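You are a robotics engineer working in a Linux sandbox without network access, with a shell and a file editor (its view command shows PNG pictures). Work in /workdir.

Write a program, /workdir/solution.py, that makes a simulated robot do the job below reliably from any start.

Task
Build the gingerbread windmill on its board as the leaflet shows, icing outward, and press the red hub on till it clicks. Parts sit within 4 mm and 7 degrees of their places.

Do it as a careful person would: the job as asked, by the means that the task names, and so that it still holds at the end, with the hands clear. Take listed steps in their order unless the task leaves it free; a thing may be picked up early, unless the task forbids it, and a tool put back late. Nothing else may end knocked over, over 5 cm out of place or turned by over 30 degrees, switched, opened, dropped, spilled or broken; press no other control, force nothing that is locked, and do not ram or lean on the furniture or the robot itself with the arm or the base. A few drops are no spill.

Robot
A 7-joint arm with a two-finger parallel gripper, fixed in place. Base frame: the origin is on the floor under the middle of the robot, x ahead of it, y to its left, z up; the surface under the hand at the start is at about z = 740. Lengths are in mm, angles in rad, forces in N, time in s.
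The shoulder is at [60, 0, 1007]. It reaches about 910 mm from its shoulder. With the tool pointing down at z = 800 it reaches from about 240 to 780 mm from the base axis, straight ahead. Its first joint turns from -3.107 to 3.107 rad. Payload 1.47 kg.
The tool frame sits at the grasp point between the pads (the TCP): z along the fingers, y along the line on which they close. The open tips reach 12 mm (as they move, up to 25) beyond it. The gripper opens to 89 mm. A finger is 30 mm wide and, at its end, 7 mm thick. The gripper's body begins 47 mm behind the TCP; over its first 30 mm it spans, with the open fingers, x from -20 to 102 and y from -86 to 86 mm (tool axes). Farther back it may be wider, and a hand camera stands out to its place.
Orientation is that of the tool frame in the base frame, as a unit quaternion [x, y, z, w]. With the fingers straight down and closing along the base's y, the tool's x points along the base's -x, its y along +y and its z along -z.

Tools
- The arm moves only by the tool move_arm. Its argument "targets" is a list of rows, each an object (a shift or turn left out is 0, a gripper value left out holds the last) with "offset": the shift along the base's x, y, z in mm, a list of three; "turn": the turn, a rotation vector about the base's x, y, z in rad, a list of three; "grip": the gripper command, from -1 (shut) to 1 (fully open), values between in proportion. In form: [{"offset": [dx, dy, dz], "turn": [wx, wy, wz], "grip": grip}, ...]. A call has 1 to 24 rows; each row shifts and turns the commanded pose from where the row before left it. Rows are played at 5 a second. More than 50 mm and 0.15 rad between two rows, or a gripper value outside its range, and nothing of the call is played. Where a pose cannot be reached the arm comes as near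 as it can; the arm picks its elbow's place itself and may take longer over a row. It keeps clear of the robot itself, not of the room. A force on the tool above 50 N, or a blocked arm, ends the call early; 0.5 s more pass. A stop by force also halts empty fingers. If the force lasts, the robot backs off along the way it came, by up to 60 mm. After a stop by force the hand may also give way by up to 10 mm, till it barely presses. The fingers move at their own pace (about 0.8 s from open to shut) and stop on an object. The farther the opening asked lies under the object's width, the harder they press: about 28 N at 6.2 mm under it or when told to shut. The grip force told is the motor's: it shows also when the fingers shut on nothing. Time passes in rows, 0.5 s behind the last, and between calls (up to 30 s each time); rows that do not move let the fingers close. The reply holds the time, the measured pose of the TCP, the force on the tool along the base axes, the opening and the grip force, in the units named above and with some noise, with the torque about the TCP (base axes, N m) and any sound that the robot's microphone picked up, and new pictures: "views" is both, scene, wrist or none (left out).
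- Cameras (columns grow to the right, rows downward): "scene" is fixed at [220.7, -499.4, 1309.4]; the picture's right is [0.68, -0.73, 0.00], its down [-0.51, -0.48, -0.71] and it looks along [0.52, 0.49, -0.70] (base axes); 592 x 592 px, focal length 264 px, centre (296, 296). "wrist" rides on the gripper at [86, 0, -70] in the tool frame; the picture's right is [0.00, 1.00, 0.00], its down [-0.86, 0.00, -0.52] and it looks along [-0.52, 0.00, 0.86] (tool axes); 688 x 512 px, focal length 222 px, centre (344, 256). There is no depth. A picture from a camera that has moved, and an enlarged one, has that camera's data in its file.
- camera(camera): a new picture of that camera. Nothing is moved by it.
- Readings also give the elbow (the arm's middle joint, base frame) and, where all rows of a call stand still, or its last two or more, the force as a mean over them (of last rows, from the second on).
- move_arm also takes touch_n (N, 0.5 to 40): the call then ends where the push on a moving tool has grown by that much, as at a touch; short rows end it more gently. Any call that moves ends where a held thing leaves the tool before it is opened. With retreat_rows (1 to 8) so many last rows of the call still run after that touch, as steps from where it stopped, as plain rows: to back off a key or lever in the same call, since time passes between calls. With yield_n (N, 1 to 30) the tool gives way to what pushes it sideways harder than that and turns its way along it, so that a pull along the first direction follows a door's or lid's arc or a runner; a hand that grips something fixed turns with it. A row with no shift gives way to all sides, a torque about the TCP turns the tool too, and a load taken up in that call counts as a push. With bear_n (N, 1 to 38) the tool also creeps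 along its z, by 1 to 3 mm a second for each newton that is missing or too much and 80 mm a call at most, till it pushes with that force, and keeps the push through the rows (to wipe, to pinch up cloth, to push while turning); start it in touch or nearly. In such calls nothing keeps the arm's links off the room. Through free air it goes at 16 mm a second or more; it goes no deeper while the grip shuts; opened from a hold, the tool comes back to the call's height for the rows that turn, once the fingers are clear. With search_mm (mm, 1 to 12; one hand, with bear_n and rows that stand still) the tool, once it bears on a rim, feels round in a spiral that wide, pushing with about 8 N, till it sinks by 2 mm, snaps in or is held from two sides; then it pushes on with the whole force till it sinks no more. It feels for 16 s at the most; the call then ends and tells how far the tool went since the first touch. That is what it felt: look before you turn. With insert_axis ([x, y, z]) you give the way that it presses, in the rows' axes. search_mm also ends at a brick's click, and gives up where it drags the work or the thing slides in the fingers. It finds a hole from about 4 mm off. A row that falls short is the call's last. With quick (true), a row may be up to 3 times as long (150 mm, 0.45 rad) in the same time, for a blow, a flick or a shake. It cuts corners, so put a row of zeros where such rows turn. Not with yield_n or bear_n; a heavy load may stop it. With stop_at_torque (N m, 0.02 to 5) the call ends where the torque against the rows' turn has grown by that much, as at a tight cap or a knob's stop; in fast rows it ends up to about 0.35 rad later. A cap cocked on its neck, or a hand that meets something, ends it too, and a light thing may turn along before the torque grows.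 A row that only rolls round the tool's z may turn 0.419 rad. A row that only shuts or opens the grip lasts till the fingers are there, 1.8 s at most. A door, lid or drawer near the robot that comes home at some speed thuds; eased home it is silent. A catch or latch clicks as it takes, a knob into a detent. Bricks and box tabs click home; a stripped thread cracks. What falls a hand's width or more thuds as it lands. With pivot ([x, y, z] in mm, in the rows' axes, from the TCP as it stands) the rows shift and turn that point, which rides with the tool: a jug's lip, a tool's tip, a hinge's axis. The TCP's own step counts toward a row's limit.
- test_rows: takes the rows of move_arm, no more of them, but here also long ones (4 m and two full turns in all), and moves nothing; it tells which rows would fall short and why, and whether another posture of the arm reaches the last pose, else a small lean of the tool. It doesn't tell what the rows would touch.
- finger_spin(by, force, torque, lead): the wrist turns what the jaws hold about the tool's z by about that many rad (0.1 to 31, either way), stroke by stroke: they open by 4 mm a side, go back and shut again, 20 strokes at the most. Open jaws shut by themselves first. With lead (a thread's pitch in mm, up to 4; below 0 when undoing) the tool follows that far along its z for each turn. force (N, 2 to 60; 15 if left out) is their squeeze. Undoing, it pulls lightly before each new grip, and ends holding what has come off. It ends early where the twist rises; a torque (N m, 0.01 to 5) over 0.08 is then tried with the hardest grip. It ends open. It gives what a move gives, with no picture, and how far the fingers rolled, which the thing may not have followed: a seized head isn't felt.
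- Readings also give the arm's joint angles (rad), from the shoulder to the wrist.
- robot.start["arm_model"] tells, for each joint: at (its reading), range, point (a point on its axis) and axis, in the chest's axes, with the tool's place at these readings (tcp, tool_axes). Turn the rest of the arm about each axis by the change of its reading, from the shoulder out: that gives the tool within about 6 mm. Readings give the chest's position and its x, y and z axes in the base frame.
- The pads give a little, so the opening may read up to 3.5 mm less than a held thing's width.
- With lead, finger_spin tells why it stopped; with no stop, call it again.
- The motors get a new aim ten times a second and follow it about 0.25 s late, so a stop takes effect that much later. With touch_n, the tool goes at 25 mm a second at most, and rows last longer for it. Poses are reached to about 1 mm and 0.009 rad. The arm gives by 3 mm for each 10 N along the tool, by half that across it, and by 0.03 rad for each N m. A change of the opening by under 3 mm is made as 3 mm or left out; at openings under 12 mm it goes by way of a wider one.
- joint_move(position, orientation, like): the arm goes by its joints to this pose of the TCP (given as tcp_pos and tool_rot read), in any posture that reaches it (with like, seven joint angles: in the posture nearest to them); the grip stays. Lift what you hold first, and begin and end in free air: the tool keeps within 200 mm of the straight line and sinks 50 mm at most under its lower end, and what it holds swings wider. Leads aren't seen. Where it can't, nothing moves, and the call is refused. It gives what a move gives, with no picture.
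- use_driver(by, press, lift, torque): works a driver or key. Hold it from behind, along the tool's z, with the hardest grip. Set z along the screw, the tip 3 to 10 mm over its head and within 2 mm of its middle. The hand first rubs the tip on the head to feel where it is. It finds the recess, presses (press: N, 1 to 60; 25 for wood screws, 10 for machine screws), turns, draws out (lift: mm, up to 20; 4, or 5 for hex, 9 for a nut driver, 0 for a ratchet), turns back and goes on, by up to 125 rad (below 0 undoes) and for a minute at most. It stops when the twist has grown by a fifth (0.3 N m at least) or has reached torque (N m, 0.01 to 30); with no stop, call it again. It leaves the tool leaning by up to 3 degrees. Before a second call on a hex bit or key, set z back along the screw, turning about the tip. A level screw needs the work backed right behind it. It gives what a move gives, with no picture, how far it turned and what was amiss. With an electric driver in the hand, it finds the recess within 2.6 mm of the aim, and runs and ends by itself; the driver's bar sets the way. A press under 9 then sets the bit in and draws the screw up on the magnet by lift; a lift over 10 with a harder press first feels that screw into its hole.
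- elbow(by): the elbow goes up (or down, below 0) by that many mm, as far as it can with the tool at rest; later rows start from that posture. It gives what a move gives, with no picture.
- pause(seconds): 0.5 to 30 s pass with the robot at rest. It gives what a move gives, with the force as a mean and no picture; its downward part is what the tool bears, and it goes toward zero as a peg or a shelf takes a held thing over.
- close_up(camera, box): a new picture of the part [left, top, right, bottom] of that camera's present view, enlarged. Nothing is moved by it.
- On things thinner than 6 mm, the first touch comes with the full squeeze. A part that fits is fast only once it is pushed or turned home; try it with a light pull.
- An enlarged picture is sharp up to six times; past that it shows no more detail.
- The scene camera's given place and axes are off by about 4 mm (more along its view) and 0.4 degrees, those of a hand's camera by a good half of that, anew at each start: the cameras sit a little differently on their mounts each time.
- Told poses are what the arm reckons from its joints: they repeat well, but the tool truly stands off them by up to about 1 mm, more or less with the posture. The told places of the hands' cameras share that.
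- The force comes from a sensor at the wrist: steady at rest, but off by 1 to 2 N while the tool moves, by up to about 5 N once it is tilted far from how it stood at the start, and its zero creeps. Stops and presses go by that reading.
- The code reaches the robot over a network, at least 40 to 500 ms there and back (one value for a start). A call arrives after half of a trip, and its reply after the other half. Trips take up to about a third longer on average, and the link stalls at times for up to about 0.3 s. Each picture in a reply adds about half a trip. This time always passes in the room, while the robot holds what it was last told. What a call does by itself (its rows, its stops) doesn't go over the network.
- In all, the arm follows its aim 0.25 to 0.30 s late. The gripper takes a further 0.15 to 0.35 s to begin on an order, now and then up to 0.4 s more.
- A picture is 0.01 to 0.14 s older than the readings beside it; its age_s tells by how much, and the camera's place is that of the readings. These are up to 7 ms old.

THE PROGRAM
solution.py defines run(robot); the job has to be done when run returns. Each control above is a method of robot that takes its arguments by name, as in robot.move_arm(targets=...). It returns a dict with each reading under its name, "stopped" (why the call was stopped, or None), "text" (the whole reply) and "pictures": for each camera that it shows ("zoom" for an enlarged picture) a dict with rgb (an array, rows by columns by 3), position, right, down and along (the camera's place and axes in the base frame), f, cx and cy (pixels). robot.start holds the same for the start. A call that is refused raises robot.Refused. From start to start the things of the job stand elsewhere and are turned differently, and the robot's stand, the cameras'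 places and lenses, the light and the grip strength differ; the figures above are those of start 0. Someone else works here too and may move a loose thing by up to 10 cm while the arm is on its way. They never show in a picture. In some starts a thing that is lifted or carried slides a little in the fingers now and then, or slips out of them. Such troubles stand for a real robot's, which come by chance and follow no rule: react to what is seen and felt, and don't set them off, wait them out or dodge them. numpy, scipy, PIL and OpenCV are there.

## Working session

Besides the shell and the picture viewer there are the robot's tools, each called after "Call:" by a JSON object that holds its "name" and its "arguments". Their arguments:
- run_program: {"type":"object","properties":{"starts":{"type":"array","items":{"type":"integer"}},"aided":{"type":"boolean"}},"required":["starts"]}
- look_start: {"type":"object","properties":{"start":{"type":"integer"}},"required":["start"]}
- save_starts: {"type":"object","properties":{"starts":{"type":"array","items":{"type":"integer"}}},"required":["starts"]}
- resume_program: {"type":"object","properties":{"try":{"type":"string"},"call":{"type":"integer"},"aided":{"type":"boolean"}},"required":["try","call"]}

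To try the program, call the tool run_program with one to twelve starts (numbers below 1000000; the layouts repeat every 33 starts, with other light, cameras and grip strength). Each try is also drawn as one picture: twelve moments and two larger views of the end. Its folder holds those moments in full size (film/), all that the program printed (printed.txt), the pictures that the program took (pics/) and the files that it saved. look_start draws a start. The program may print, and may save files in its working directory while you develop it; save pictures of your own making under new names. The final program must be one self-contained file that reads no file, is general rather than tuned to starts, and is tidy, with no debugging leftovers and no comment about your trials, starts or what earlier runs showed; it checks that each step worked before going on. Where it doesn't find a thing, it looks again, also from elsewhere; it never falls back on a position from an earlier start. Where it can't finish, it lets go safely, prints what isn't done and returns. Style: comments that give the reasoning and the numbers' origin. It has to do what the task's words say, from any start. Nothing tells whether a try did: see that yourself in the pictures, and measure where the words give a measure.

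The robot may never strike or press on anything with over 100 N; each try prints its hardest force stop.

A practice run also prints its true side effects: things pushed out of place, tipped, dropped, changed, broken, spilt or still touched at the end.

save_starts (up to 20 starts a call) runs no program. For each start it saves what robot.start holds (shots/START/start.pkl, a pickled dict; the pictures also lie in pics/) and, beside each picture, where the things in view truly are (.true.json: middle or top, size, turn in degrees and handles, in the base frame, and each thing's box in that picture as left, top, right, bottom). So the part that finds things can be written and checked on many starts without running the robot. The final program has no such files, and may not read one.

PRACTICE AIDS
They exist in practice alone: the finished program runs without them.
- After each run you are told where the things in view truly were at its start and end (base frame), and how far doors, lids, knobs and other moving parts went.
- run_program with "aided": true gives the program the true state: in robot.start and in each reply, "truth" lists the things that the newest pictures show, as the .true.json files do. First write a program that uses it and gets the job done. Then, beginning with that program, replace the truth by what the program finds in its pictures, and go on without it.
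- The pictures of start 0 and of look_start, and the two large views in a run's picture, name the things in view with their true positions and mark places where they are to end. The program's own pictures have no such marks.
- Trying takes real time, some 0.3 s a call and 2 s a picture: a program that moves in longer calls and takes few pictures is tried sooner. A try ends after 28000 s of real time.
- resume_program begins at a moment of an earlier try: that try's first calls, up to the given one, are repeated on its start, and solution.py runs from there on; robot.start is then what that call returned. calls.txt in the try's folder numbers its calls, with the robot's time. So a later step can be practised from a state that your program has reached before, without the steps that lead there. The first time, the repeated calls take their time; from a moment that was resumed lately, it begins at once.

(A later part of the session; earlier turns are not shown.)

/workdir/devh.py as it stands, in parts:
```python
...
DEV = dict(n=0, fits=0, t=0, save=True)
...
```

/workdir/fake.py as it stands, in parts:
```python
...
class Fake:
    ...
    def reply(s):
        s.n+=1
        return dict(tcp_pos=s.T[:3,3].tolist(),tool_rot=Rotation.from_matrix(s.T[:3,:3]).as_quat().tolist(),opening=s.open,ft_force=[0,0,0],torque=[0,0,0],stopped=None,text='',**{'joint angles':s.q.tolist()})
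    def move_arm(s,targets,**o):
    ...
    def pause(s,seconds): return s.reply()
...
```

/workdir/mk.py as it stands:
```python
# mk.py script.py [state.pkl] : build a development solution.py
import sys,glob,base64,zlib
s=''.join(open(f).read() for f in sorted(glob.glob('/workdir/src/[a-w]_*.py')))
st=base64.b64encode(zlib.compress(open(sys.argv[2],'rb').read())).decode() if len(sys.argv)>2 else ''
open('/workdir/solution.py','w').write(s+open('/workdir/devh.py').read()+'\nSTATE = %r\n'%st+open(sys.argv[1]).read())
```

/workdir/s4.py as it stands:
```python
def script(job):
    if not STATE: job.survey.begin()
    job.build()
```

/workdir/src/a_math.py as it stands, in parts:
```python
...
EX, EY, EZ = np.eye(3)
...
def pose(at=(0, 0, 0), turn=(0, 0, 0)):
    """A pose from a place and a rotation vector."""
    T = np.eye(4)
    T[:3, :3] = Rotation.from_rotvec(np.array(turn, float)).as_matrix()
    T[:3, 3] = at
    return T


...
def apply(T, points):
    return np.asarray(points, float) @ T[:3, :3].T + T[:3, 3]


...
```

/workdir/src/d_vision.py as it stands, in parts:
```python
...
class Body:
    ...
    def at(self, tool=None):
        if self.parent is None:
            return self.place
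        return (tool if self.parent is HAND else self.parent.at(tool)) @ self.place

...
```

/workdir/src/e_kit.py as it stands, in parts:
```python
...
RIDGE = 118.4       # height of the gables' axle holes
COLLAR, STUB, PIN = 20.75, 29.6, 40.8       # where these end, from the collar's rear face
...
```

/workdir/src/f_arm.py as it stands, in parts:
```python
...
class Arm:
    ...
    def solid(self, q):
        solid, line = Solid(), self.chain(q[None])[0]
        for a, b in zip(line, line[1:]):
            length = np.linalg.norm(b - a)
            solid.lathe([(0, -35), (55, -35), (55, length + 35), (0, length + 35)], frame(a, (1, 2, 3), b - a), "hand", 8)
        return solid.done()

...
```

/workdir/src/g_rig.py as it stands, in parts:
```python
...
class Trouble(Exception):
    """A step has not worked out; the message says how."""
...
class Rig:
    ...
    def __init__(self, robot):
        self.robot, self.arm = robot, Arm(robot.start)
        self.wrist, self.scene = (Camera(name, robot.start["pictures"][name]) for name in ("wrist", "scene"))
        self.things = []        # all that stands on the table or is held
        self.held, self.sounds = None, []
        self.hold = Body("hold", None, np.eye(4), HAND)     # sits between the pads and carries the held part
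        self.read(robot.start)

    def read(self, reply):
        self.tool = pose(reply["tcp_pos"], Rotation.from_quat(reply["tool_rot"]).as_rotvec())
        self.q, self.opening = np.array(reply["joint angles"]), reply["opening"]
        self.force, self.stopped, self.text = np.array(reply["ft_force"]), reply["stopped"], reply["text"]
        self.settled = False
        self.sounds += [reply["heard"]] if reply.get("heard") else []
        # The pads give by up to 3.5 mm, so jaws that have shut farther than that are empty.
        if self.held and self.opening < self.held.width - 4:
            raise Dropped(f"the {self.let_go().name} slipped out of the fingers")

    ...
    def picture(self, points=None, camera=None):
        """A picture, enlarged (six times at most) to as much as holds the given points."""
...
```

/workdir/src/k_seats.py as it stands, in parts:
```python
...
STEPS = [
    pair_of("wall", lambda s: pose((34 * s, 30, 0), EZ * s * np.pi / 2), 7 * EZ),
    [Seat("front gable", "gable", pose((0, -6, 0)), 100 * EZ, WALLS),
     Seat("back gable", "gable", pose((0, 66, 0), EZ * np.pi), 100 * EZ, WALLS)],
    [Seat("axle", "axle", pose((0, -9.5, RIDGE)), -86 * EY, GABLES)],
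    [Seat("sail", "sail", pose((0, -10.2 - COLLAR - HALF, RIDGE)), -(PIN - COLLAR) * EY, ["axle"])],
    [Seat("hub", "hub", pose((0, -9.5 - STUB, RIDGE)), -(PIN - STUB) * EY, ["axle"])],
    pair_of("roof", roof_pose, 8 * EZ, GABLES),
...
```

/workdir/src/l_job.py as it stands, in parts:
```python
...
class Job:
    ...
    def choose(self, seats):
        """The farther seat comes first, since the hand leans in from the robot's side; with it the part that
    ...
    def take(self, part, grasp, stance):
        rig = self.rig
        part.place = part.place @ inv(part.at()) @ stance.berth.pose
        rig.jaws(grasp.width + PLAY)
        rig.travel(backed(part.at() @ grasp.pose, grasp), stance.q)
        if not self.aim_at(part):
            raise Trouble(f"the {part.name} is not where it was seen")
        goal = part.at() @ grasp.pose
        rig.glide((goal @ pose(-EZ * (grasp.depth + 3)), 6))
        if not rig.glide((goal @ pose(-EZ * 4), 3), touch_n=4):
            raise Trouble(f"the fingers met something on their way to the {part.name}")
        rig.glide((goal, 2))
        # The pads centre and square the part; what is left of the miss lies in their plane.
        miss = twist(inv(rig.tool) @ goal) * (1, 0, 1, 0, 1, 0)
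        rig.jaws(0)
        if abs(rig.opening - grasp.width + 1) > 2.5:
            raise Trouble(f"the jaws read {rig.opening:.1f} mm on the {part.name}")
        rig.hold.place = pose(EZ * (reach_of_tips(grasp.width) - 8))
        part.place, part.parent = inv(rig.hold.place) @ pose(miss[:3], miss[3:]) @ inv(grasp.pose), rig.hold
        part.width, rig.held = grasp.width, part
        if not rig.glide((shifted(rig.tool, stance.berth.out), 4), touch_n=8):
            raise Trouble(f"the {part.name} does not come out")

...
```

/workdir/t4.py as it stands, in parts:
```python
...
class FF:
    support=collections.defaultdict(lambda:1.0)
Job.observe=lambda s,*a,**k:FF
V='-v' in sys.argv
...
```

Call:
{"name": "resume_program", "arguments": {"try": "020_start0", "call": 316}}

```text
start 0: the program ran to its end; ended at 847 s after 183 calls; force stops 0; side effects: gm sack1 broken; gm sack1 is still touched; picture: runs/021_start0/film.png
truly, at the start (base frame, mm): iced windmill board middle [455.0, 43.0, 750.0], turned 91.0 degrees; gingerbread wall middle [473.0, 494.0, 798.0], turned -90.0 degrees; gingerbread gable middle [557.0, 508.0, 823.0], turned -90.0 degrees; gingerbread roof middle [473.0, 344.0, 785.0], turned -90.0 degrees; forked gingerbread tree middle [387.0, 519.0, 784.0], turned -90.0 degrees; pointed gingerbread tree middle [388.0, 419.0, 794.0], turned -90.0 degrees; gingerbread fence middle [388.0, 319.0, 769.0], turned -90.0 degrees; marzipan sack middle [680.0, 412.0, 759.0], turned -41.0 degrees; gingerbread wall middle [610.0, -320.0, 798.0], turned -114.0 degrees; gingerbread gable middle [546.0, -461.0, 823.0], turned -114.0 degrees; gingerbread roof middle [469.0, -426.0, 785.0], turned -114.0 degrees; forked gingerbread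 tree middle [530.0, -290.0, 784.0], turned -114.0 degrees; pointed gingerbread tree middle [383.0, -410.0, 794.0], turned -114.0 degrees; gingerbread fence middle [314.0, -367.0, 769.0], turned -114.0 degrees; marzipan sack middle [255.0, 220.0, 759.0], turned -117.0 degrees; gingerbread sail cross middle [558.0, 342.0, 822.0], turned -90.0 degrees
truly, at the end (base frame, mm): iced windmill board middle [455.0, 43.0, 750.0], turned 91.0 degrees; gingerbread wall middle [424.0, 78.0, 804.0], turned -179.0 degrees; gingerbread gable middle [460.0, 45.0, 829.0], turned 91.0 degrees; gingerbread roof middle [426.0, 12.0, 881.0], turned 1.0 degrees; forked gingerbread tree middle [412.0, -65.0, 790.0], turned 91.0 degrees; pointed gingerbread tree middle [409.0, 152.0, 800.0], turned -179.0 degrees; gingerbread fence middle [531.0, -58.0, 775.0], turned 91.0 degrees; marzipan sack middle [680.0, 412.0, 759.0], turned -41.0 degrees; gingerbread wall middle [425.0, 10.0, 804.0], turned 1.0 degrees; gingerbread gable middle [388.0, 43.0, 829.0], turned -89.0 degrees; gingerbread roof middle [424.0, 76.0, 881.0], turned -179.0 degrees; pointed gingerbread tree middle [412.0, -65.0, 800.0], turned 2.0 degrees; marzipan sack middle [255.0, 219.0, 759.0], turned -117.0 degrees; gingerbread sail cross middle [490.0, 46.0, 871.0], turned 91.0 degrees; liquorice axle middle [442.0, 45.0, 872.0], turned 91.0 degrees; striped ridge stick middle [424.0, 44.0, 913.0], turned -89.0 degrees
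 -0.1 -0.0 0.1] | sup tray 0.71/1485 c0.88 fence 0.97/228 c0.88 0.2s
 put right fence cost 0.01 tilt 15 q [ 0.49  0.41 -0.07  2.02 -0.29  0.84 -0.95]
  fit23 #448 hold[-0.6 0.2 -0.8 0.0 0.0 0.1] | sup fence 0.72/84 c0.74 board 0.84/1794 c0.98 0.8s
  fit24 #448 hold[-0.2 0.2 -1.3 0.1 0.1 0.1] | sup fence 0.71/85 c0.74 0.3s
   #452 move_arm F [-0.6  0.3 -0.3] open 5.9 stopped in row 6: TOUCH
   left -0.4 open 5.9
  fit25 #457 fence[0.2 -0.3 -0.4 -0.4 0.1 0.5] | sup fence 0.70/198 c0.78 board 0.87/2120 c0.98 0.9s
  fit26 #457 fence[-0.7 -0.4 -0.7 -0.5 -1.5 0.5] | sup fence 0.70/195 c0.79 0.3s
== left fence at call 458 t 781
 take fence g 0.31 at [-1.44  0.   44.01] depth 26 cost 0.09 tilt 15 q [ 0.88  0.37 -0.04  2.08 -0.2   0.9  -0.58]
  fit27 #464 tray[0.4 0.5 -0.7 -0.1 0.0 0.1] | sup tray 0.55/970 c0.77 fence 0.93/222 c0.86 0.1s
 put left fence cost 0.01 tilt 15 q [-0.29  0.33  0.07  2.16  0.34  0.75  1.08]
  fit28 #475 scene[0.2 -0.7 -1.0 -0.0 -0.0 0.0]; hold[-1.1 -0.1 0.6 -0.1 -0.2 0.0] | sup fence 0.73/336 c0.77 board 0.74/1964 c0.98 0.8s
  fit29 #475 hold[-1.3 -0.3 1.0 -0.1 -0.1 0.1] | sup fence 0.75/328 c0.78 0.3s
   left 0.6 open 5.9
  fit30 #484 fence[-0.1 -0.1 0.0 -0.2 -0.3 -0.0] | sup fence 0.83/553 c0.72 board 0.85/2244 c0.98 0.8s
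  fit31 #484 fence[-0.1 -0.2 -0.0 -0.3 -0.3 -0.0] | sup fence 0.83/554 c0.72 0.3s
== sack at call 485 t 822
 take sack g 0.97 at [ 0.77  0.   35.97] depth 31 cost 0.00 tilt 35 q [ 0.92  0.26 -0.01  2.34 -0.09  1.14 -0.08]
  fit32 #491 sack[2.7 -1.2 -0.2 -0.1 0.0 0.2] | sup sack 0.94/132 c0.93 0.1s
Traceback (most recent call last):
  File "solution.py", line 1870, in run
    script(job)
  File "solution.py", line 1881, in script
    job.build()
  File "solution.py", line 1751, in build
    self.take(part, way.grasp, way.pick)
  File "solution.py", line 1839, in g
    return f(self, *a, **k)
  File "solution.py", line 1607, in take
    raise Trouble(f"the jaws read {rig.opening:.1f} mm on the {part.name}")
<run_path>.Trouble: the jaws read 14.1 mm on the sack

BUILT right wall [0.7 0.9 0.1] 0; left wall [0.7 0.6 0.1] 1; front gable [0.4 1.9 0.5] 1; back gable [0.8 1.6 0.3] 0; axle [ 1.3 -2.1 -0.4] 1; sail [ 2.3 -0.6 -2. ] 1; hub [ 1.9 -4.4 -2. ] 1; right roof [1. 0.2 0.7] 0; left roof [ 2.1 -0.2 0.3] 0; stick [1.4 0.6 0.5] 0; right fork [0.6 0.9 0. ] 0; left fork [ 0. -0.1 0.1] 0; right point [1.4 0.1 0.1] 0; left point [ 0.6 -0.4 -0.2] 1; right fence [ 0.3 -0.5 -0.2] 0; left fence [-0.2 -0.  0. ] 0
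END call 499 t 846.1
```

```bash
cd /workdir
cat > s5.py <<'E'
def script(job):
    rig = job.rig
    part, seat, way = job.choose([s for s in STEPS[-1] if s.name not in job.built])
    jaws = rig.jaws
    def probe(op):
        if op > 0: return jaws(op)
        for o in (29, 28, 27.5, 27, 26.5, 26, 25):
            jaws(o); a = DEV['last']['finger_force']; r = rig.robot.pause(seconds=1); print(o, rig.opening, a, r['opening'], r['finger_force'], r['ft_force'])
            if o in (28, 25): rig.picture(apply(part.at(), part.solid.corners * 1.5))
            jaws(33)
        raise Trouble('x')
    rig.jaws = probe
    job.take(part, way.grasp, way.pick)
E
python3 mk.py s5.py runs/021_start0/state_485.pkl
```

```text
(no output)
```

Call:
{"name": "resume_program", "arguments": {"try": "021_start0", "call": 485}}

```text
start 0: the program ran to its end; ended at 881 s after 39 calls; force stops 0; side effects: none; picture: runs/022_start0/film.png
truly, at the start (base frame, mm): iced windmill board middle [455.0, 43.0, 750.0], turned 91.0 degrees; gingerbread wall middle [473.0, 494.0, 798.0], turned -90.0 degrees; gingerbread gable middle [557.0, 508.0, 823.0], turned -90.0 degrees; gingerbread roof middle [473.0, 344.0, 785.0], turned -90.0 degrees; forked gingerbread tree middle [387.0, 519.0, 784.0], turned -90.0 degrees; pointed gingerbread tree middle [388.0, 419.0, 794.0], turned -90.0 degrees; gingerbread fence middle [388.0, 319.0, 769.0], turned -90.0 degrees; marzipan sack middle [680.0, 412.0, 759.0], turned -41.0 degrees; gingerbread wall middle [610.0, -320.0, 798.0], turned -114.0 degrees; gingerbread gable middle [546.0, -461.0, 823.0], turned -114.0 degrees; gingerbread roof middle [469.0, -426.0, 785.0], turned -114.0 degrees; forked gingerbread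 tree middle [530.0, -290.0, 784.0], turned -114.0 degrees; pointed gingerbread tree middle [383.0, -410.0, 794.0], turned -114.0 degrees; gingerbread fence middle [314.0, -367.0, 769.0], turned -114.0 degrees; marzipan sack middle [255.0, 220.0, 759.0], turned -117.0 degrees; gingerbread sail cross middle [558.0, 342.0, 822.0], turned -90.0 degrees
truly, at the end (base frame, mm): iced windmill board middle [455.0, 43.0, 750.0], turned 91.0 degrees; gingerbread wall middle [424.0, 78.0, 804.0], turned -179.0 degrees; gingerbread gable middle [460.0, 45.0, 829.0], turned 91.0 degrees; gingerbread roof middle [426.0, 12.0, 881.0], turned 1.0 degrees; forked gingerbread tree middle [412.0, -65.0, 790.0], turned 91.0 degrees; pointed gingerbread tree middle [409.0, 152.0, 800.0], turned -179.0 degrees; gingerbread fence middle [531.0, -58.0, 775.0], turned 91.0 degrees; marzipan sack middle [680.0, 412.0, 759.0], turned -41.0 degrees; gingerbread wall middle [425.0, 10.0, 804.0], turned 1.0 degrees; gingerbread gable middle [388.0, 43.0, 829.0], turned -89.0 degrees; gingerbread roof middle [424.0, 76.0, 881.0], turned -179.0 degrees; pointed gingerbread tree middle [412.0, -65.0, 800.0], turned 2.0 degrees; marzipan sack middle [254.0, 219.0, 759.0], turned -117.0 degrees; gingerbread sail cross middle [490.0, 46.0, 871.0], turned 91.0 degrees; liquorice axle middle [442.0, 45.0, 872.0], turned 91.0 degrees; striped ridge stick middle [424.0, 44.0, 913.0], turned -89.0 degrees
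== sack at call 486 t 823
 take sack g 0.97 at [ 0.77  0.   35.97] depth 31 cost 0.00 tilt 35 q [ 0.92  0.26 -0.01  2.34 -0.09  1.14 -0.08]
  fit1 #492 sack[2.8 -1.2 -0.2 -0.0 0.0 0.2] | sup sack 0.92/132 c0.84 0.1s
29 28.9 0.1 28.9 0.0 [-0.5, 0.1, -0.4]
28 28.5 1.0 28.5 0.7 [-0.6, 0.3, -0.4]
27.5 27.8 0.5 27.8 0.8 [-0.7, 0.1, -0.3]
27 26.6 1.1 26.6 0.8 [-0.6, 0.2, -0.2]
26.5 25.5 1.9 25.5 1.4 [-0.6, 0.3, 0.1]
26 25.9 1.2 25.9 1.2 [-0.6, 0.4, -0.3]
25 25.2 2.6 25.2 2.7 [-0.6, 0.4, -0.3]
Traceback (most recent call last):
  File "solution.py", line 1870, in run
    script(job)
  File "solution.py", line 1891, in script
    job.take(part, way.grasp, way.pick)
  File "solution.py", line 1839, in g
    return f(self, *a, **k)
  File "solution.py", line 1605, in take
    rig.jaws(0)
  File "solution.py", line 1889, in probe
    raise Trouble('x')
<run_path>.Trouble: x

BUILT right wall [0.7 0.9 0.1] 0; left wall [0.7 0.6 0.1] 1; front gable [0.4 1.9 0.5] 1; back gable [0.8 1.6 0.3] 0; axle [ 1.3 -2.1 -0.4] 1; sail [ 2.3 -0.6 -2. ] 1; hub [ 1.9 -4.4 -2. ] 1; right roof [1. 0.2 0.7] 0; left roof [ 2.1 -0.2 0.3] 0; stick [1.4 0.6 0.5] 0; right fork [0.6 0.9 0. ] 0; left fork [ 0. -0.1 0.1] 0; right point [1.4 0.1 0.1] 0; left point [ 0.6 -0.4 -0.2] 1; right fence [ 0.3 -0.5 -0.2] 0; left fence [-0.2 -0.  0. ] 0
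END call 524 t 880.5
```

```bash
cd /workdir
python3 - <<'E'
def sub(f,a,b):
    s=open(f).read(); assert a in s,(f,a); open(f,'w').write(s.replace(a,b))
sub('src/l_job.py','''        rig.jaws(0)
        if abs(rig.opening - grasp.width + 1) > 2.5:
            raise Trouble(f"the jaws read {rig.opening:.1f} mm on the {part.name}")
''','''        # Marzipan gives by 1.2 mm a newton and keeps a dent from 7 N on, so a sack is squeezed by 3 mm only.
        rig.jaws(grasp.width - 3 if part.name == "sack" else 0)
        if not grasp.width - 4.5 < rig.opening < grasp.width + 1.5 or rig.grip < 0.6:
            raise Trouble(f"the jaws have missed the {part.name}")
''')
sub('src/l_job.py','part.width, rig.held = grasp.width, part','rig.held, rig.held_opening = part, rig.opening')
sub('src/g_rig.py','''        self.held, self.sounds = None, []''','''        self.held, self.held_opening, self.sounds = None, None, []''')
sub('src/g_rig.py','''        self.q, self.opening = np.array(reply["joint angles"]), reply["opening"]
        self.force, self.stopped, self.text = np.array(reply["ft_force"]), reply["stopped"], reply["text"]
''','''        self.q, self.opening, self.grip = np.array(reply["joint angles"]), reply["opening"], reply["finger_force"]
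        self.stopped = reply["stopped"]
''')
sub('src/g_rig.py','''        # The pads give by up to 3.5 mm, so jaws that have shut farther than that are empty.
        if self.held and self.opening < self.held.width - 4:''','''        # Jaws that have lost their part shut farther, or, if they held it lightly, press no more.
        if self.held and (self.opening < self.held_opening - 3 or self.grip < 0.3):''')
sub('src/k_seats.py','pose((0, -9.5 - STUB, RIDGE)), -(PIN - STUB) * EY','pose((0, -10.5 - STUB, RIDGE)), -(PIN - STUB) * EY')
sub('fake.py',"ft_force=[0,0,0],","ft_force=[0,0,0],finger_force=9,")
sub('t4.py',"Job.observe=lambda s,*a,**k:FF","Job.observe=lambda s,*a,**k:True")
E
python3 mk.py s4.py
```

```text
(no output)
```

Call:
{"name": "run_program", "arguments": {"starts": [1,4,5,7]}}

```text
start 1: the program ran to its end; ended at 972 s after 581 calls; force stops 0; side effects: gm sack0 broken; gm sack0 is still touched; picture: runs/023_start1/film.png
truly, at the start (base frame, mm): iced windmill board middle [348.0, 381.0, 750.0], turned 52.0 degrees; gingerbread wall middle [131.0, 729.0, 798.0], turned -53.0 degrees; gingerbread gable middle [191.0, 790.0, 823.0], turned -53.0 degrees; gingerbread roof middle [222.0, 609.0, 785.0], turned -53.0 degrees; forked gingerbread tree middle [49.0, 697.0, 784.0], turned -53.0 degrees; pointed gingerbread tree middle [109.0, 618.0, 794.0], turned -53.0 degrees; gingerbread fence middle [169.0, 538.0, 769.0], turned -53.0 degrees; marzipan sack middle [20.0, 558.0, 767.0], turned -24.0 degrees; gingerbread wall middle [645.0, 293.0, 798.0], turned -50.0 degrees; gingerbread gable middle [745.0, 175.0, 823.0], turned -50.0 degrees; gingerbread roof middle [680.0, 120.0, 785.0], turned -50.0 degrees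; forked gingerbread tree middle [583.0, 234.0, 784.0], turned -50.0 degrees; pointed gingerbread tree middle [628.0, 50.0, 794.0], turned -50.0 degrees; gingerbread fence middle [560.0, 6.0, 769.0], turned -50.0 degrees; marzipan sack middle [31.0, 645.0, 767.0], turned 168.0 degrees; gingerbread sail cross middle [292.0, 658.0, 822.0], turned -53.0 degrees
truly, at the end (base frame, mm): iced windmill board middle [348.0, 381.0, 750.0], turned 52.0 degrees; gingerbread wall middle [345.0, 426.0, 804.0], turned 141.0 degrees; gingerbread gable middle [352.0, 378.0, 829.0], turned 51.0 degrees; gingerbread roof middle [304.0, 375.0, 881.0], turned -38.0 degrees; forked gingerbread tree middle [246.0, 324.0, 790.0], turned -129.0 degrees; pointed gingerbread tree middle [246.0, 323.0, 800.0], turned 141.0 degrees; gingerbread fence middle [343.0, 254.0, 775.0], turned 52.0 degrees; marzipan sack middle [431.0, 355.0, 973.0], turned -2.0 degrees; gingerbread wall middle [303.0, 373.0, 804.0], turned -39.0 degrees; gingerbread gable middle [295.0, 423.0, 829.0], turned -129.0 degrees; gingerbread roof middle [345.0, 424.0, 882.0], turned 142.0 degrees; forked gingerbread tree middle [381.0, 494.0, 790.0], turned 52.0 degrees; pointed gingerbread tree middle [382.0, 494.0, 800.0], turned 142.0 degrees; gingerbread fence middle [470.0, 416.0, 775.0], turned 51.0 degrees; marzipan sack middle [31.0, 645.0, 767.0], turned 168.0 degrees; gingerbread sail cross middle [376.0, 360.0, 871.0], turned 51.0 degrees
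18  1.04  2.47]
  fit114 #534 tray[1.0 -1.4 -1.2 -0.1 -0.1 0.0]; fence[-0.5 1.0 -0.0 -0.2 -0.0 0.0] | sup tray 0.39/1603 c0.92 fence 0.93/188 c0.81 0.2s
 put left fence cost 0.50 tilt 15 q [ 0.79 -0.05 -0.03  2.79  0.22  0.15 -0.37]
  fit115 #545 scene[-0.3 0.2 1.2 0.0 -0.0 0.1]; hold[-0.1 0.3 0.2 -0.1 -0.1 0.1] | sup fence 0.72/247 c0.67 board 0.94/1514 c0.95 0.9s
  fit116 #545 hold[-0.4 0.5 0.7 -0.1 -0.2 0.1] | sup fence 0.74/242 c0.67 0.3s
   #549 move_arm F [0.4 0.1 0.2] open 5.9 stopped in row 5: TOUCH
   left 1.1 open 5.9
  fit117 #554 fence[-0.5 0.2 0.7 -0.5 0.0 -0.2] | sup fence 0.74/486 c0.70 board 0.96/1553 c0.99 0.9s
  fit118 #554 fence[-0.5 0.1 0.7 -0.7 0.1 -0.3] | sup fence 0.74/487 c0.70 0.3s
== sack at call 555 t 922
 take sack g 0.40 at [ 1.66  0.   33.79] depth 31 cost 0.63 tilt 20 q [1.47 0.47 0.17 2.15 0.37 0.23 2.31]
  fit119 #561 sack[2.2 0.4 -0.1 0.0 0.0 -0.1] | sup sack 0.24/101 c0.83 0.1s
   #564 move_arm F [ 1.2 -1.5  5.1] open 38.1 None
   #565 move_arm F [ 1.  -1.1  2.3] open 25.2 stopped in row 1: the held thing left the tool; the commanded pose is now the measured one
 put right sack cost 0.56 tilt 20 q [0.61 0.56 0.06 1.8  0.25 1.04 0.66]
  fit120 #572 board[-0.3 2.0 0.9 -0.1 0.2 -0.0]; scene[-0.7 2.0 -0.8 0.0 0.1 -0.1]; hold[0.1 0.0 0.0 -0.0 -0.1 0.0] | sup sack 0.15/111 c0.65 board 0.83/2396 c0.99 1.1s
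  fit121 #572 hold[-4.0 0.1 -6.9 0.1 0.2 -0.0] | sup sack 0.61/100 c0.71 0.3s
  fit122 #572 hold[-0.0 0.1 0.0 0.1 -0.1 -0.0] | sup sack 0.59/95 c0.71 0.3s
 PRESENT
ution.py", line 1840, in g
    return f(self, *a, **k)
  File "solution.py", line 1655, in present
    return self.observe(seat, part)
  File "solution.py", line 1625, in observe
    views = [rig.picture(area), rig.picture(area, rig.scene)]
  File "solution.py", line 1018, in picture
    self.read(self.robot.pause(seconds=0.5))
  File "solution.py", line 857, in read
    raise Dropped(f"the {self.let_go().name} slipped out of the fingers")
<run_path>.Dropped: the sack slipped out of the fingers

BUILT right wall [-0.9 -0.2 -0.2] 1; left wall [-0.5 0.5 0.5] 1; back gable [-0.6 0.4 0.1] 0; front gable [-0.5 0.9 0.1] 1; axle [ 0. -0.2 -0.1] 1; sail [-0.1 -1.3 -1.7] 1; hub [-0.1 -0.7 -2.1] 1; right roof [-1.1 -0.9 1.3] 0; left roof [ 0.7 0.4 -0.1] 0; stick [-0.6 0.3 0.7] 0; right fork [ 0.5 -1.3 0. ] 0; left fork [ 0.3 -0.2 0.9] 1; right point [ 0.8 -2.1 -0.7] 2; left point [-0.9 -0.6 0.6] 1; right fence [0.1 0.1 0.2] 1; left fence [-0.4 0.4 0.4] 0
END call 579 t 971.4

start 4: the program ran to its end; ended at 948 s after 612 calls; force stops 0; side effects: none; picture: runs/023_start4/film.png
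truly, at the start (base frame, mm): iced windmill board middle [492.0, 255.0, 750.0], turned -44.0 degrees; gingerbread wall middle [251.0, 589.0, 798.0], turned -40.0 degrees; gingerbread gable middle [296.0, 662.0, 823.0], turned -40.0 degrees; gingerbread roof middle [365.0, 492.0, 785.0], turned -40.0 degrees; forked gingerbread tree middle [177.0, 541.0, 784.0], turned -40.0 degrees; pointed gingerbread tree middle [253.0, 476.0, 794.0], turned -40.0 degrees; gingerbread fence middle [329.0, 411.0, 769.0], turned -40.0 degrees; marzipan sack middle [107.0, 388.0, 759.0], turned -27.0 degrees; gingerbread wall middle [761.0, 141.0, 798.0], turned -43.0 degrees; gingerbread gable middle [875.0, 36.0, 823.0], turned -43.0 degrees; gingerbread roof middle [817.0, -27.0, 785.0], turned -43.0 degrees; forked gingerbread tree middle [707.0, 75.0, 784.0], turned -43.0 degrees; pointed gingerbread tree middle [774.0, -103.0, 794.0], turned -43.0 degrees; gingerbread fence middle [713.0, -155.0, 769.0], turned -43.0 degrees; marzipan sack middle [266.0, 411.0, 767.0], turned 149.0 degrees; gingerbread sail cross middle [422.0, 555.0, 822.0], turned -40.0 degrees
truly, at the end (base frame, mm): iced windmill board middle [492.0, 255.0, 750.0], turned -44.0 degrees; gingerbread wall middle [538.0, 253.0, 804.0], turned 46.0 degrees; gingerbread gable middle [488.0, 251.0, 829.0], turned -44.0 degrees; gingerbread roof middle [536.0, 255.0, 882.0], turned 46.0 degrees; forked gingerbread tree middle [601.0, 213.0, 790.0], turned 137.0 degrees; pointed gingerbread tree middle [602.0, 213.0, 800.0], turned -133.0 degrees; gingerbread fence middle [515.0, 129.0, 775.0], turned 136.0 degrees; marzipan sack middle [457.0, 175.0, 773.0], turned 139.0 degrees; gingerbread wall middle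 [489.0, 301.0, 804.0], turned -134.0 degrees; gingerbread gable middle [538.0, 303.0, 829.0], turned 136.0 degrees; gingerbread roof middle [490.0, 299.0, 882.0], turned -134.0 degrees; forked gingerbread tree middle [445.0, 363.0, 790.0], turned 136.0 degrees; pointed gingerbread tree middle [445.0, 363.0, 800.0], turned -134.0 degrees; gingerbread fence middle [367.0, 272.0, 775.0], turned -43.0 degrees; marzipan sack middle [164.0, -66.0, 60.0], turned -111.0 degrees; gingerbread sail cross middle [467.0, 230.0, 871.0], turned 136.0 degrees
tilt 20 q [ 1.46  0.33 -0.01  2.2  -0.04  0.96 -0.08]
  fit117 #565 sack[-1.3 4.1 0.1 -0.1 0.0 0.0] | sup sack 0.98/129 c0.93 0.1s
 put right sack cost 0.62 tilt 20 q [0.25 0.16 0.11 2.5  0.77 0.39 1.47]
  fit118 #575 board[-1.1 -0.0 0.0 -0.0 0.0 0.1]; hold[0.4 0.1 -0.1 0.0 -0.2 -0.0] | sup sack 0.70/154 c0.77 board 0.85/2837 c0.98 1.1s
  fit119 #575 hold[0.4 0.2 -0.1 0.0 -0.6 0.0] | sup sack 0.69/156 c0.77 0.3s
   left 0.2 open 25.6
  fit120 #584 sack[-0.1 -0.1 -0.1 -0.2 -0.2 -0.0] | sup sack 0.93/202 c0.94 board 0.87/3152 c0.99 1.0s
  fit121 #584 sack[-0.0 -0.1 -0.1 -0.3 -0.3 -0.6] | sup sack 0.93/205 c0.94 0.3s
== left sack at call 585 t 912
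 take sack g 0.97 at [ 0.77  0.   35.97] depth 31 cost 0.44 tilt 35 q [0.82 0.54 0.09 1.92 0.47 1.13 0.61]
  fit122 #591 sack[2.3 -1.1 -0.2 0.0 0.0 0.0] | sup sack 0.29/121 c0.85 0.1s
   #595 move_arm F [1.3 0.2 2.9] open 25.3 None
 put left sack cost 0.49 tilt 35 q [0.41 0.1  0.04 2.58 1.49 0.46 0.88]
  fit123 #602 hold[-0.3 -0.4 -1.7 -0.1 0.0 -0.0] | sup sack 0.40/177 c0.72 board 0.87/2434 c0.98 0.9s
  fit124 #602 hold[-5.3 0.5 -5.7 0.1 -0.6 0.0] | sup sack 0.67/174 c0.78 0.3s
  fit125 #602 hold[-0.0 0.2 -0.0 0.0 -0.1 0.0] | sup sack 0.67/171 c0.78 0.3s
 PRESENT
   #603 move_arm keys {'heard': 'thud'}
   #603 move_arm F [ 0.2 -0.1 -0.1] open 24.0 heard: thud | stopped in row 8: the held thing left the tool; the commanded pose is now the measured one
   #604 pause keys {'heard': 'thud'}
   #604 pause F [0.4 0.3 0.1] open 24.0 heard: thud

    self.travel(tools[k], q[k])
  File "solution.py", line 969, in travel
    self.follow(starts[1:i + 1])
  File "solution.py", line 976, in follow
    if not self.glide(*[(tool, 25) for tool, _ in perches]):
  File "solution.py", line 918, in glide
    self.read(self.robot.move_arm(targets=rows[first:first + 24], **options))
  File "solution.py", line 857, in read
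    raise Dropped(f"the {self.let_go().name} slipped out of the fingers")
<run_path>.Dropped: the sack slipped out of the fingers

BUILT right wall [0.3 0.6 0.1] 0; left wall [-0.  0.8 -0.1] 0; back gable [0.3 0.7 0.3] 1; front gable [-0.  1.3 0. ] 1; axle [ 0.4 -0.4 0.1] 1; sail [-0. -1. -1.8] 1; hub [ 0.2 -0.8 -1.2] 1; right roof [-0.1 0.3 1. ] 0; left roof [0.6 1. 0.6] 1; stick [0.4 1.1 0.8] 0; right fork [ 0.4 0.2 -0. ] 0; left fork [-0.9 0.9 0. ] 1; right point [ 1.1 0.6 -0.4] 0; left point [-1.  0.9 0.1] 0; right fence [ 0.5 -0.1 -0.3] 0; left fence [ 0.6 1.1 -0.1] 0; right sack [0. 0. 0.] 0
END call 607 t 947.8

start 5: the program ran to its end; ended at 87 s after 47 calls; force stops 0; side effects: none; picture: runs/023_start5/film.png
truly, at the start (base frame, mm): iced windmill board middle [523.0, -58.0, 750.0], turned 14.0 degrees; gingerbread wall middle [604.0, 361.0, 798.0], turned -98.0 degrees; gingerbread gable middle [690.0, 361.0, 823.0], turned -98.0 degrees; gingerbread roof middle [582.0, 212.0, 785.0], turned -98.0 degrees; forked gingerbread tree middle [523.0, 398.0, 784.0], turned -98.0 degrees; pointed gingerbread tree middle [509.0, 299.0, 794.0], turned -98.0 degrees; gingerbread fence middle [494.0, 200.0, 769.0], turned -98.0 degrees; marzipan sack middle [306.0, 33.0, 759.0], turned -122.0 degrees; gingerbread wall middle [657.0, -392.0, 798.0], turned -112.0 degrees; gingerbread gable middle [598.0, -536.0, 823.0], turned -112.0 degrees; gingerbread roof middle [520.0, -503.0, 785.0], turned -112.0 degrees; forked gingerbread tree middle [576.0, -365.0, 784.0], turned -112.0 degrees; pointed gingerbread tree middle [433.0, -490.0, 794.0], turned -112.0 degrees; gingerbread fence middle [363.0, -450.0, 769.0], turned -112.0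 degrees; marzipan sack middle [473.0, 421.0, 767.0], turned 65.0 degrees; gingerbread sail cross middle [665.0, 197.0, 822.0], turned -98.0 degrees
truly, at the end (base frame, mm): iced windmill board middle [553.0, -67.0, 750.0], turned 14.0 degrees; gingerbread wall middle [604.0, 361.0, 798.0], turned -98.0 degrees; gingerbread gable middle [690.0, 361.0, 823.0], turned -98.0 degrees; gingerbread roof middle [582.0, 212.0, 785.0], turned -98.0 degrees; forked gingerbread tree middle [523.0, 398.0, 784.0], turned -98.0 degrees; pointed gingerbread tree middle [509.0, 299.0, 794.0], turned -98.0 degrees; gingerbread fence middle [494.0, 200.0, 769.0], turned -98.0 degrees; marzipan sack middle [306.0, 33.0, 759.0], turned -122.0 degrees; gingerbread wall middle [657.0, -392.0, 798.0], turned -112.0 degrees; gingerbread gable middle [598.0, -536.0, 823.0], turned -112.0 degrees; gingerbread roof middle [520.0, -503.0, 785.0], turned -112.0 degrees; forked gingerbread tree middle [576.0, -365.0, 784.0], turned -112.0 degrees; pointed gingerbread tree middle [433.0, -490.0, 794.0], turned -112.0 degrees; gingerbread fence middle [363.0, -450.0, 769.0], turned -112.0 degrees; marzipan sack middle [473.0, 421.0, 767.0], turned 65.0 degrees; gingerbread sail cross middle [665.0, 197.0, 822.0], turned -98.0 degrees
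  fit1 #11 board[0.9 -3.1 -4.9 0.0 -0.0 1.6] | sup board 0.72/8643 c0.96 0.4s
  fit2 #11 tray[-4.4 0.0 -3.7 -0.0 0.0 1.3] | sup tray 0.61/6834 c0.95 gable 0.71/1750 c0.83 1.9s
  fit3 #11 tray[-2.1 -0.7 -2.3 0.0 -0.0 -1.6] | sup tray 0.62/4690 c0.95 gable 0.49/1802 c0.83 1.6s
  fit4 #23 board[2.1 -3.3 -4.7 0.0 -0.0 -1.4] | sup board 0.68/17097 c0.96 0.9s
  fit5 #23 tray[-4.2 -1.0 -4.4 0.0 0.0 1.4] | sup tray 0.61/12635 c0.94 gable 0.70/3273 c0.82 4.2s
  fit6 #23 tray[-1.1 0.6 -1.8 0.0 -0.0 -2.1] | sup tray 0.64/9910 c0.95 gable 0.62/3991 c0.82 3.5s
  fit7 #23 leaflet[-2.8 17.3 -3.9 -0.0 -0.0 -1.3] | sup leaflet 0.62/3231 c0.95 1.0s
(tools[k], q[k])
  File "solution.py", line 972, in travel
    self.swing(*ends[j])
  File "solution.py", line 993, in swing
    self.swing(goal, q, depth + 1)
  File "solution.py", line 993, in swing
    self.swing(goal, q, depth + 1)
  File "solution.py", line 993, in swing
    self.swing(goal, q, depth + 1)
  File "solution.py", line 990, in swing
    raise Trouble(f"the arm cannot make a move ({refusal})")
<run_path>.Trouble: the arm cannot make a move (it found no way there; nothing moved)

BUILT 
END call 44 t 86.3

start 7: the program ran to its end; ended at 331 s after 170 calls; force stops 0; side effects: none; picture: runs/023_start7/film.png
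truly, at the start (base frame, mm): iced windmill board middle [515.0, 45.0, 750.0], turned -90.0 degrees; gingerbread wall middle [595.0, 462.0, 798.0], turned -83.0 degrees; gingerbread gable middle [678.0, 485.0, 823.0], turned -83.0 degrees; gingerbread roof middle [613.0, 313.0, 785.0], turned -83.0 degrees; forked gingerbread tree middle [508.0, 477.0, 784.0], turned -83.0 degrees; pointed gingerbread tree middle [520.0, 378.0, 794.0], turned -83.0 degrees; gingerbread fence middle [531.0, 279.0, 769.0], turned -83.0 degrees; marzipan sack middle [459.0, 370.0, 767.0], turned -124.0 degrees; gingerbread wall middle [643.0, -210.0, 798.0], turned -63.0 degrees; gingerbread gable middle [714.0, -347.0, 823.0], turned -63.0 degrees; gingerbread roof middle [639.0, -386.0, 785.0], turned -63.0 degrees; forked gingerbread tree middle [570.0, -253.0, 784.0], turned -63.0 degrees; pointed gingerbread tree middle [573.0, -443.0, 794.0], turned -63.0 degrees; gingerbread fence middle [497.0, -471.0, 769.0], turned -63.0 degrees; marzipan sack middle [370.0, 143.0, 759.0], turned 7.0 degrees; gingerbread sail cross middle [698.0, 320.0, 822.0], turned -83.0 degrees
truly, at the end (base frame, mm): iced windmill board middle [515.0, 45.0, 750.0], turned -90.0 degrees; gingerbread wall middle [545.0, 10.0, 804.0], turned 0.0 degrees; gingerbread gable middle [679.0, 478.0, 823.0], turned -83.0 degrees; gingerbread roof middle [613.0, 313.0, 785.0], turned -83.0 degrees; forked gingerbread tree middle [508.0, 477.0, 784.0], turned -83.0 degrees; pointed gingerbread tree middle [520.0, 378.0, 794.0], turned -83.0 degrees; gingerbread fence middle [531.0, 279.0, 769.0], turned -83.0 degrees; marzipan sack middle [459.0, 370.0, 767.0], turned -124.0 degrees; gingerbread wall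 middle [545.0, 79.0, 804.0], turned 178.0 degrees; gingerbread gable middle [581.0, 44.0, 829.0], turned 90.0 degrees; gingerbread roof middle [639.0, -386.0, 785.0], turned -63.0 degrees; forked gingerbread tree middle [570.0, -253.0, 784.0], turned -63.0 degrees; pointed gingerbread tree middle [573.0, -443.0, 794.0], turned -63.0 degrees; gingerbread fence middle [497.0, -471.0, 769.0], turned -63.0 degrees; marzipan sack middle [370.0, 143.0, 759.0], turned 7.0 degrees; gingerbread sail cross middle [698.0, 320.0, 822.0], turned -83.0 degrees
pth 32 cost 0.00 tilt 15 q [-0.42  0.88 -0.05  1.03 -0.13  1.03 -2.43]
  fit26 #116 tray[-0.7 1.6 0.2 0.2 -0.2 0.2] | sup tray 0.55/1049 c0.98 gable 0.95/312 c0.86 0.3s
 put back gable cost 0.01 tilt 14 q [-0.07  0.26  0.05  1.94  0.29  0.96  1.39]
  fit27 #128 board[1.2 -1.4 1.4 -0.1 0.2 0.1]; scene[0.9 0.3 -2.1 0.0 -0.1 0.1]; hold[-0.9 -0.5 1.5 0.2 -2.1 0.2] | sup gable 0.75/709 c0.91 board 0.78/4770 c0.99 0.7s
  fit28 #128 hold[-1.1 -0.9 1.7 0.0 -2.2 0.2] | sup gable 0.75/670 c0.91 0.3s
 PRESENT
  fit29 #133 board[1.3 0.9 -1.0 -0.0 -0.1 0.1]; scene[1.3 0.5 -0.4 -0.0 0.0 -0.1]; hold[2.5 -0.4 -0.1 0.3 -0.4 0.4] | sup gable 0.87/912 c0.92 board 0.76/5393 c0.99 0.6s
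  fit30 #133 hold[2.6 -0.8 -0.0 0.2 -0.4 0.7] | sup gable 0.89/926 c0.92 0.4s
  fit31 #133 hold[-0.0 -0.2 0.0 -0.1 0.0 0.2] | sup gable 0.89/926 c0.92 0.4s
  fit32 #138 board[-1.2 -1.8 1.0 -0.1 0.1 -0.0]; hold[-2.1 0.4 0.2 -0.4 0.1 -0.6] | sup gable 0.78/687 c0.92 board 0.77/4810 c0.99 0.7s
  fit33 #138 hold[-2.5 0.4 0.4 -0.4 0.2 -0.6] | sup gable 0.80/683 c0.92 0.3s
   #147 move_arm F [0.  1.8 0.9] open 6.1 stopped in row 6: TOUCH
   left -0.4 open 6.1
  fit34 #152 scene[1.9 0.2 0.3 0.0 -0.1 0.2]; wall[-1.3 -0.1 -0.1 -0.1 0.1 -0.1]; wall[1.1 -0.6 -0.1 0.1 -0.0 -0.9]; gable[-0.4 0.9 0.2 0.1 -0.1 -0.2] | sup gable 0.71/595 c0.94 board 0.80/4536 c0.99 0.6s
  fit35 #152 gable[-0.5 1.0 0.3 0.1 -0.0 -0.1] | sup gable 0.70/596 c0.94 0.3s
== front gable at call 153 t 309
 take gable g 0.95 at [ 31.85   0.   130.85] depth 19 cost 0.17 tilt 45 q [ 0.34  1.08  0.24  0.88  0.63  1.03 -1.54]
  fit36 #159 tray[-2.7 -0.2 0.2 0.4 0.1 -0.4] | sup tray 0.59/1624 c0.97 gable 0.93/248 c0.90 0.3s
 put front gable cost 0.07 tilt 45 q [-0.41  0.22  0.11  2.13  0.78  1.2  -2.31]
   #165 move_arm F [-1.   1.6  0.8] open 0.0 stopped in row 5: the held thing left the tool; the commanded pose is now the measured one
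th.out) @ grasp.pose, stance.q)
  File "solution.py", line 969, in travel
    self.follow(starts[1:i + 1])
  File "solution.py", line 976, in follow
    if not self.glide(*[(tool, 25) for tool, _ in perches]):
  File "solution.py", line 918, in glide
    self.read(self.robot.move_arm(targets=rows[first:first + 24], **options))
  File "solution.py", line 857, in read
    raise Dropped(f"the {self.let_go().name} slipped out of the fingers")
<run_path>.Dropped: the gable slipped out of the fingers

BUILT left wall [-0.3 -0.4 -0.4] 2; right wall [ 0.2 -0.5 -0.2] 0; back gable [ 1. -0.1 0.1] 0
END call 169 t 330.0
```

```bash
cd /workdir; ls; wc -l src/*
```

```text
cal0.pkl
dev2.py
devh.py
fake.py
leaflets.pkl
lib.py
mk.py
mont.py
old
pics
rf.py
runs
s1.py
s2.py
s3.py
s4.py
s5.py
shots
solution.py
src
start0
t1.py
t2.py
t3.py
t4.py
t5.py
t6.py
t7.py
tl.py
v
vis.py
   82 src/a_math.py
   92 src/b_solid.py
   20 src/c_tint.py
  294 src/d_vision.py
  191 src/e_kit.py
  139 src/f_arm.py
  230 src/g_rig.py
  116 src/h_find.py
  148 src/i_grasp.py
  118 src/j_survey.py
   62 src/k_seats.py
  263 src/l_job.py
 1755 total
```

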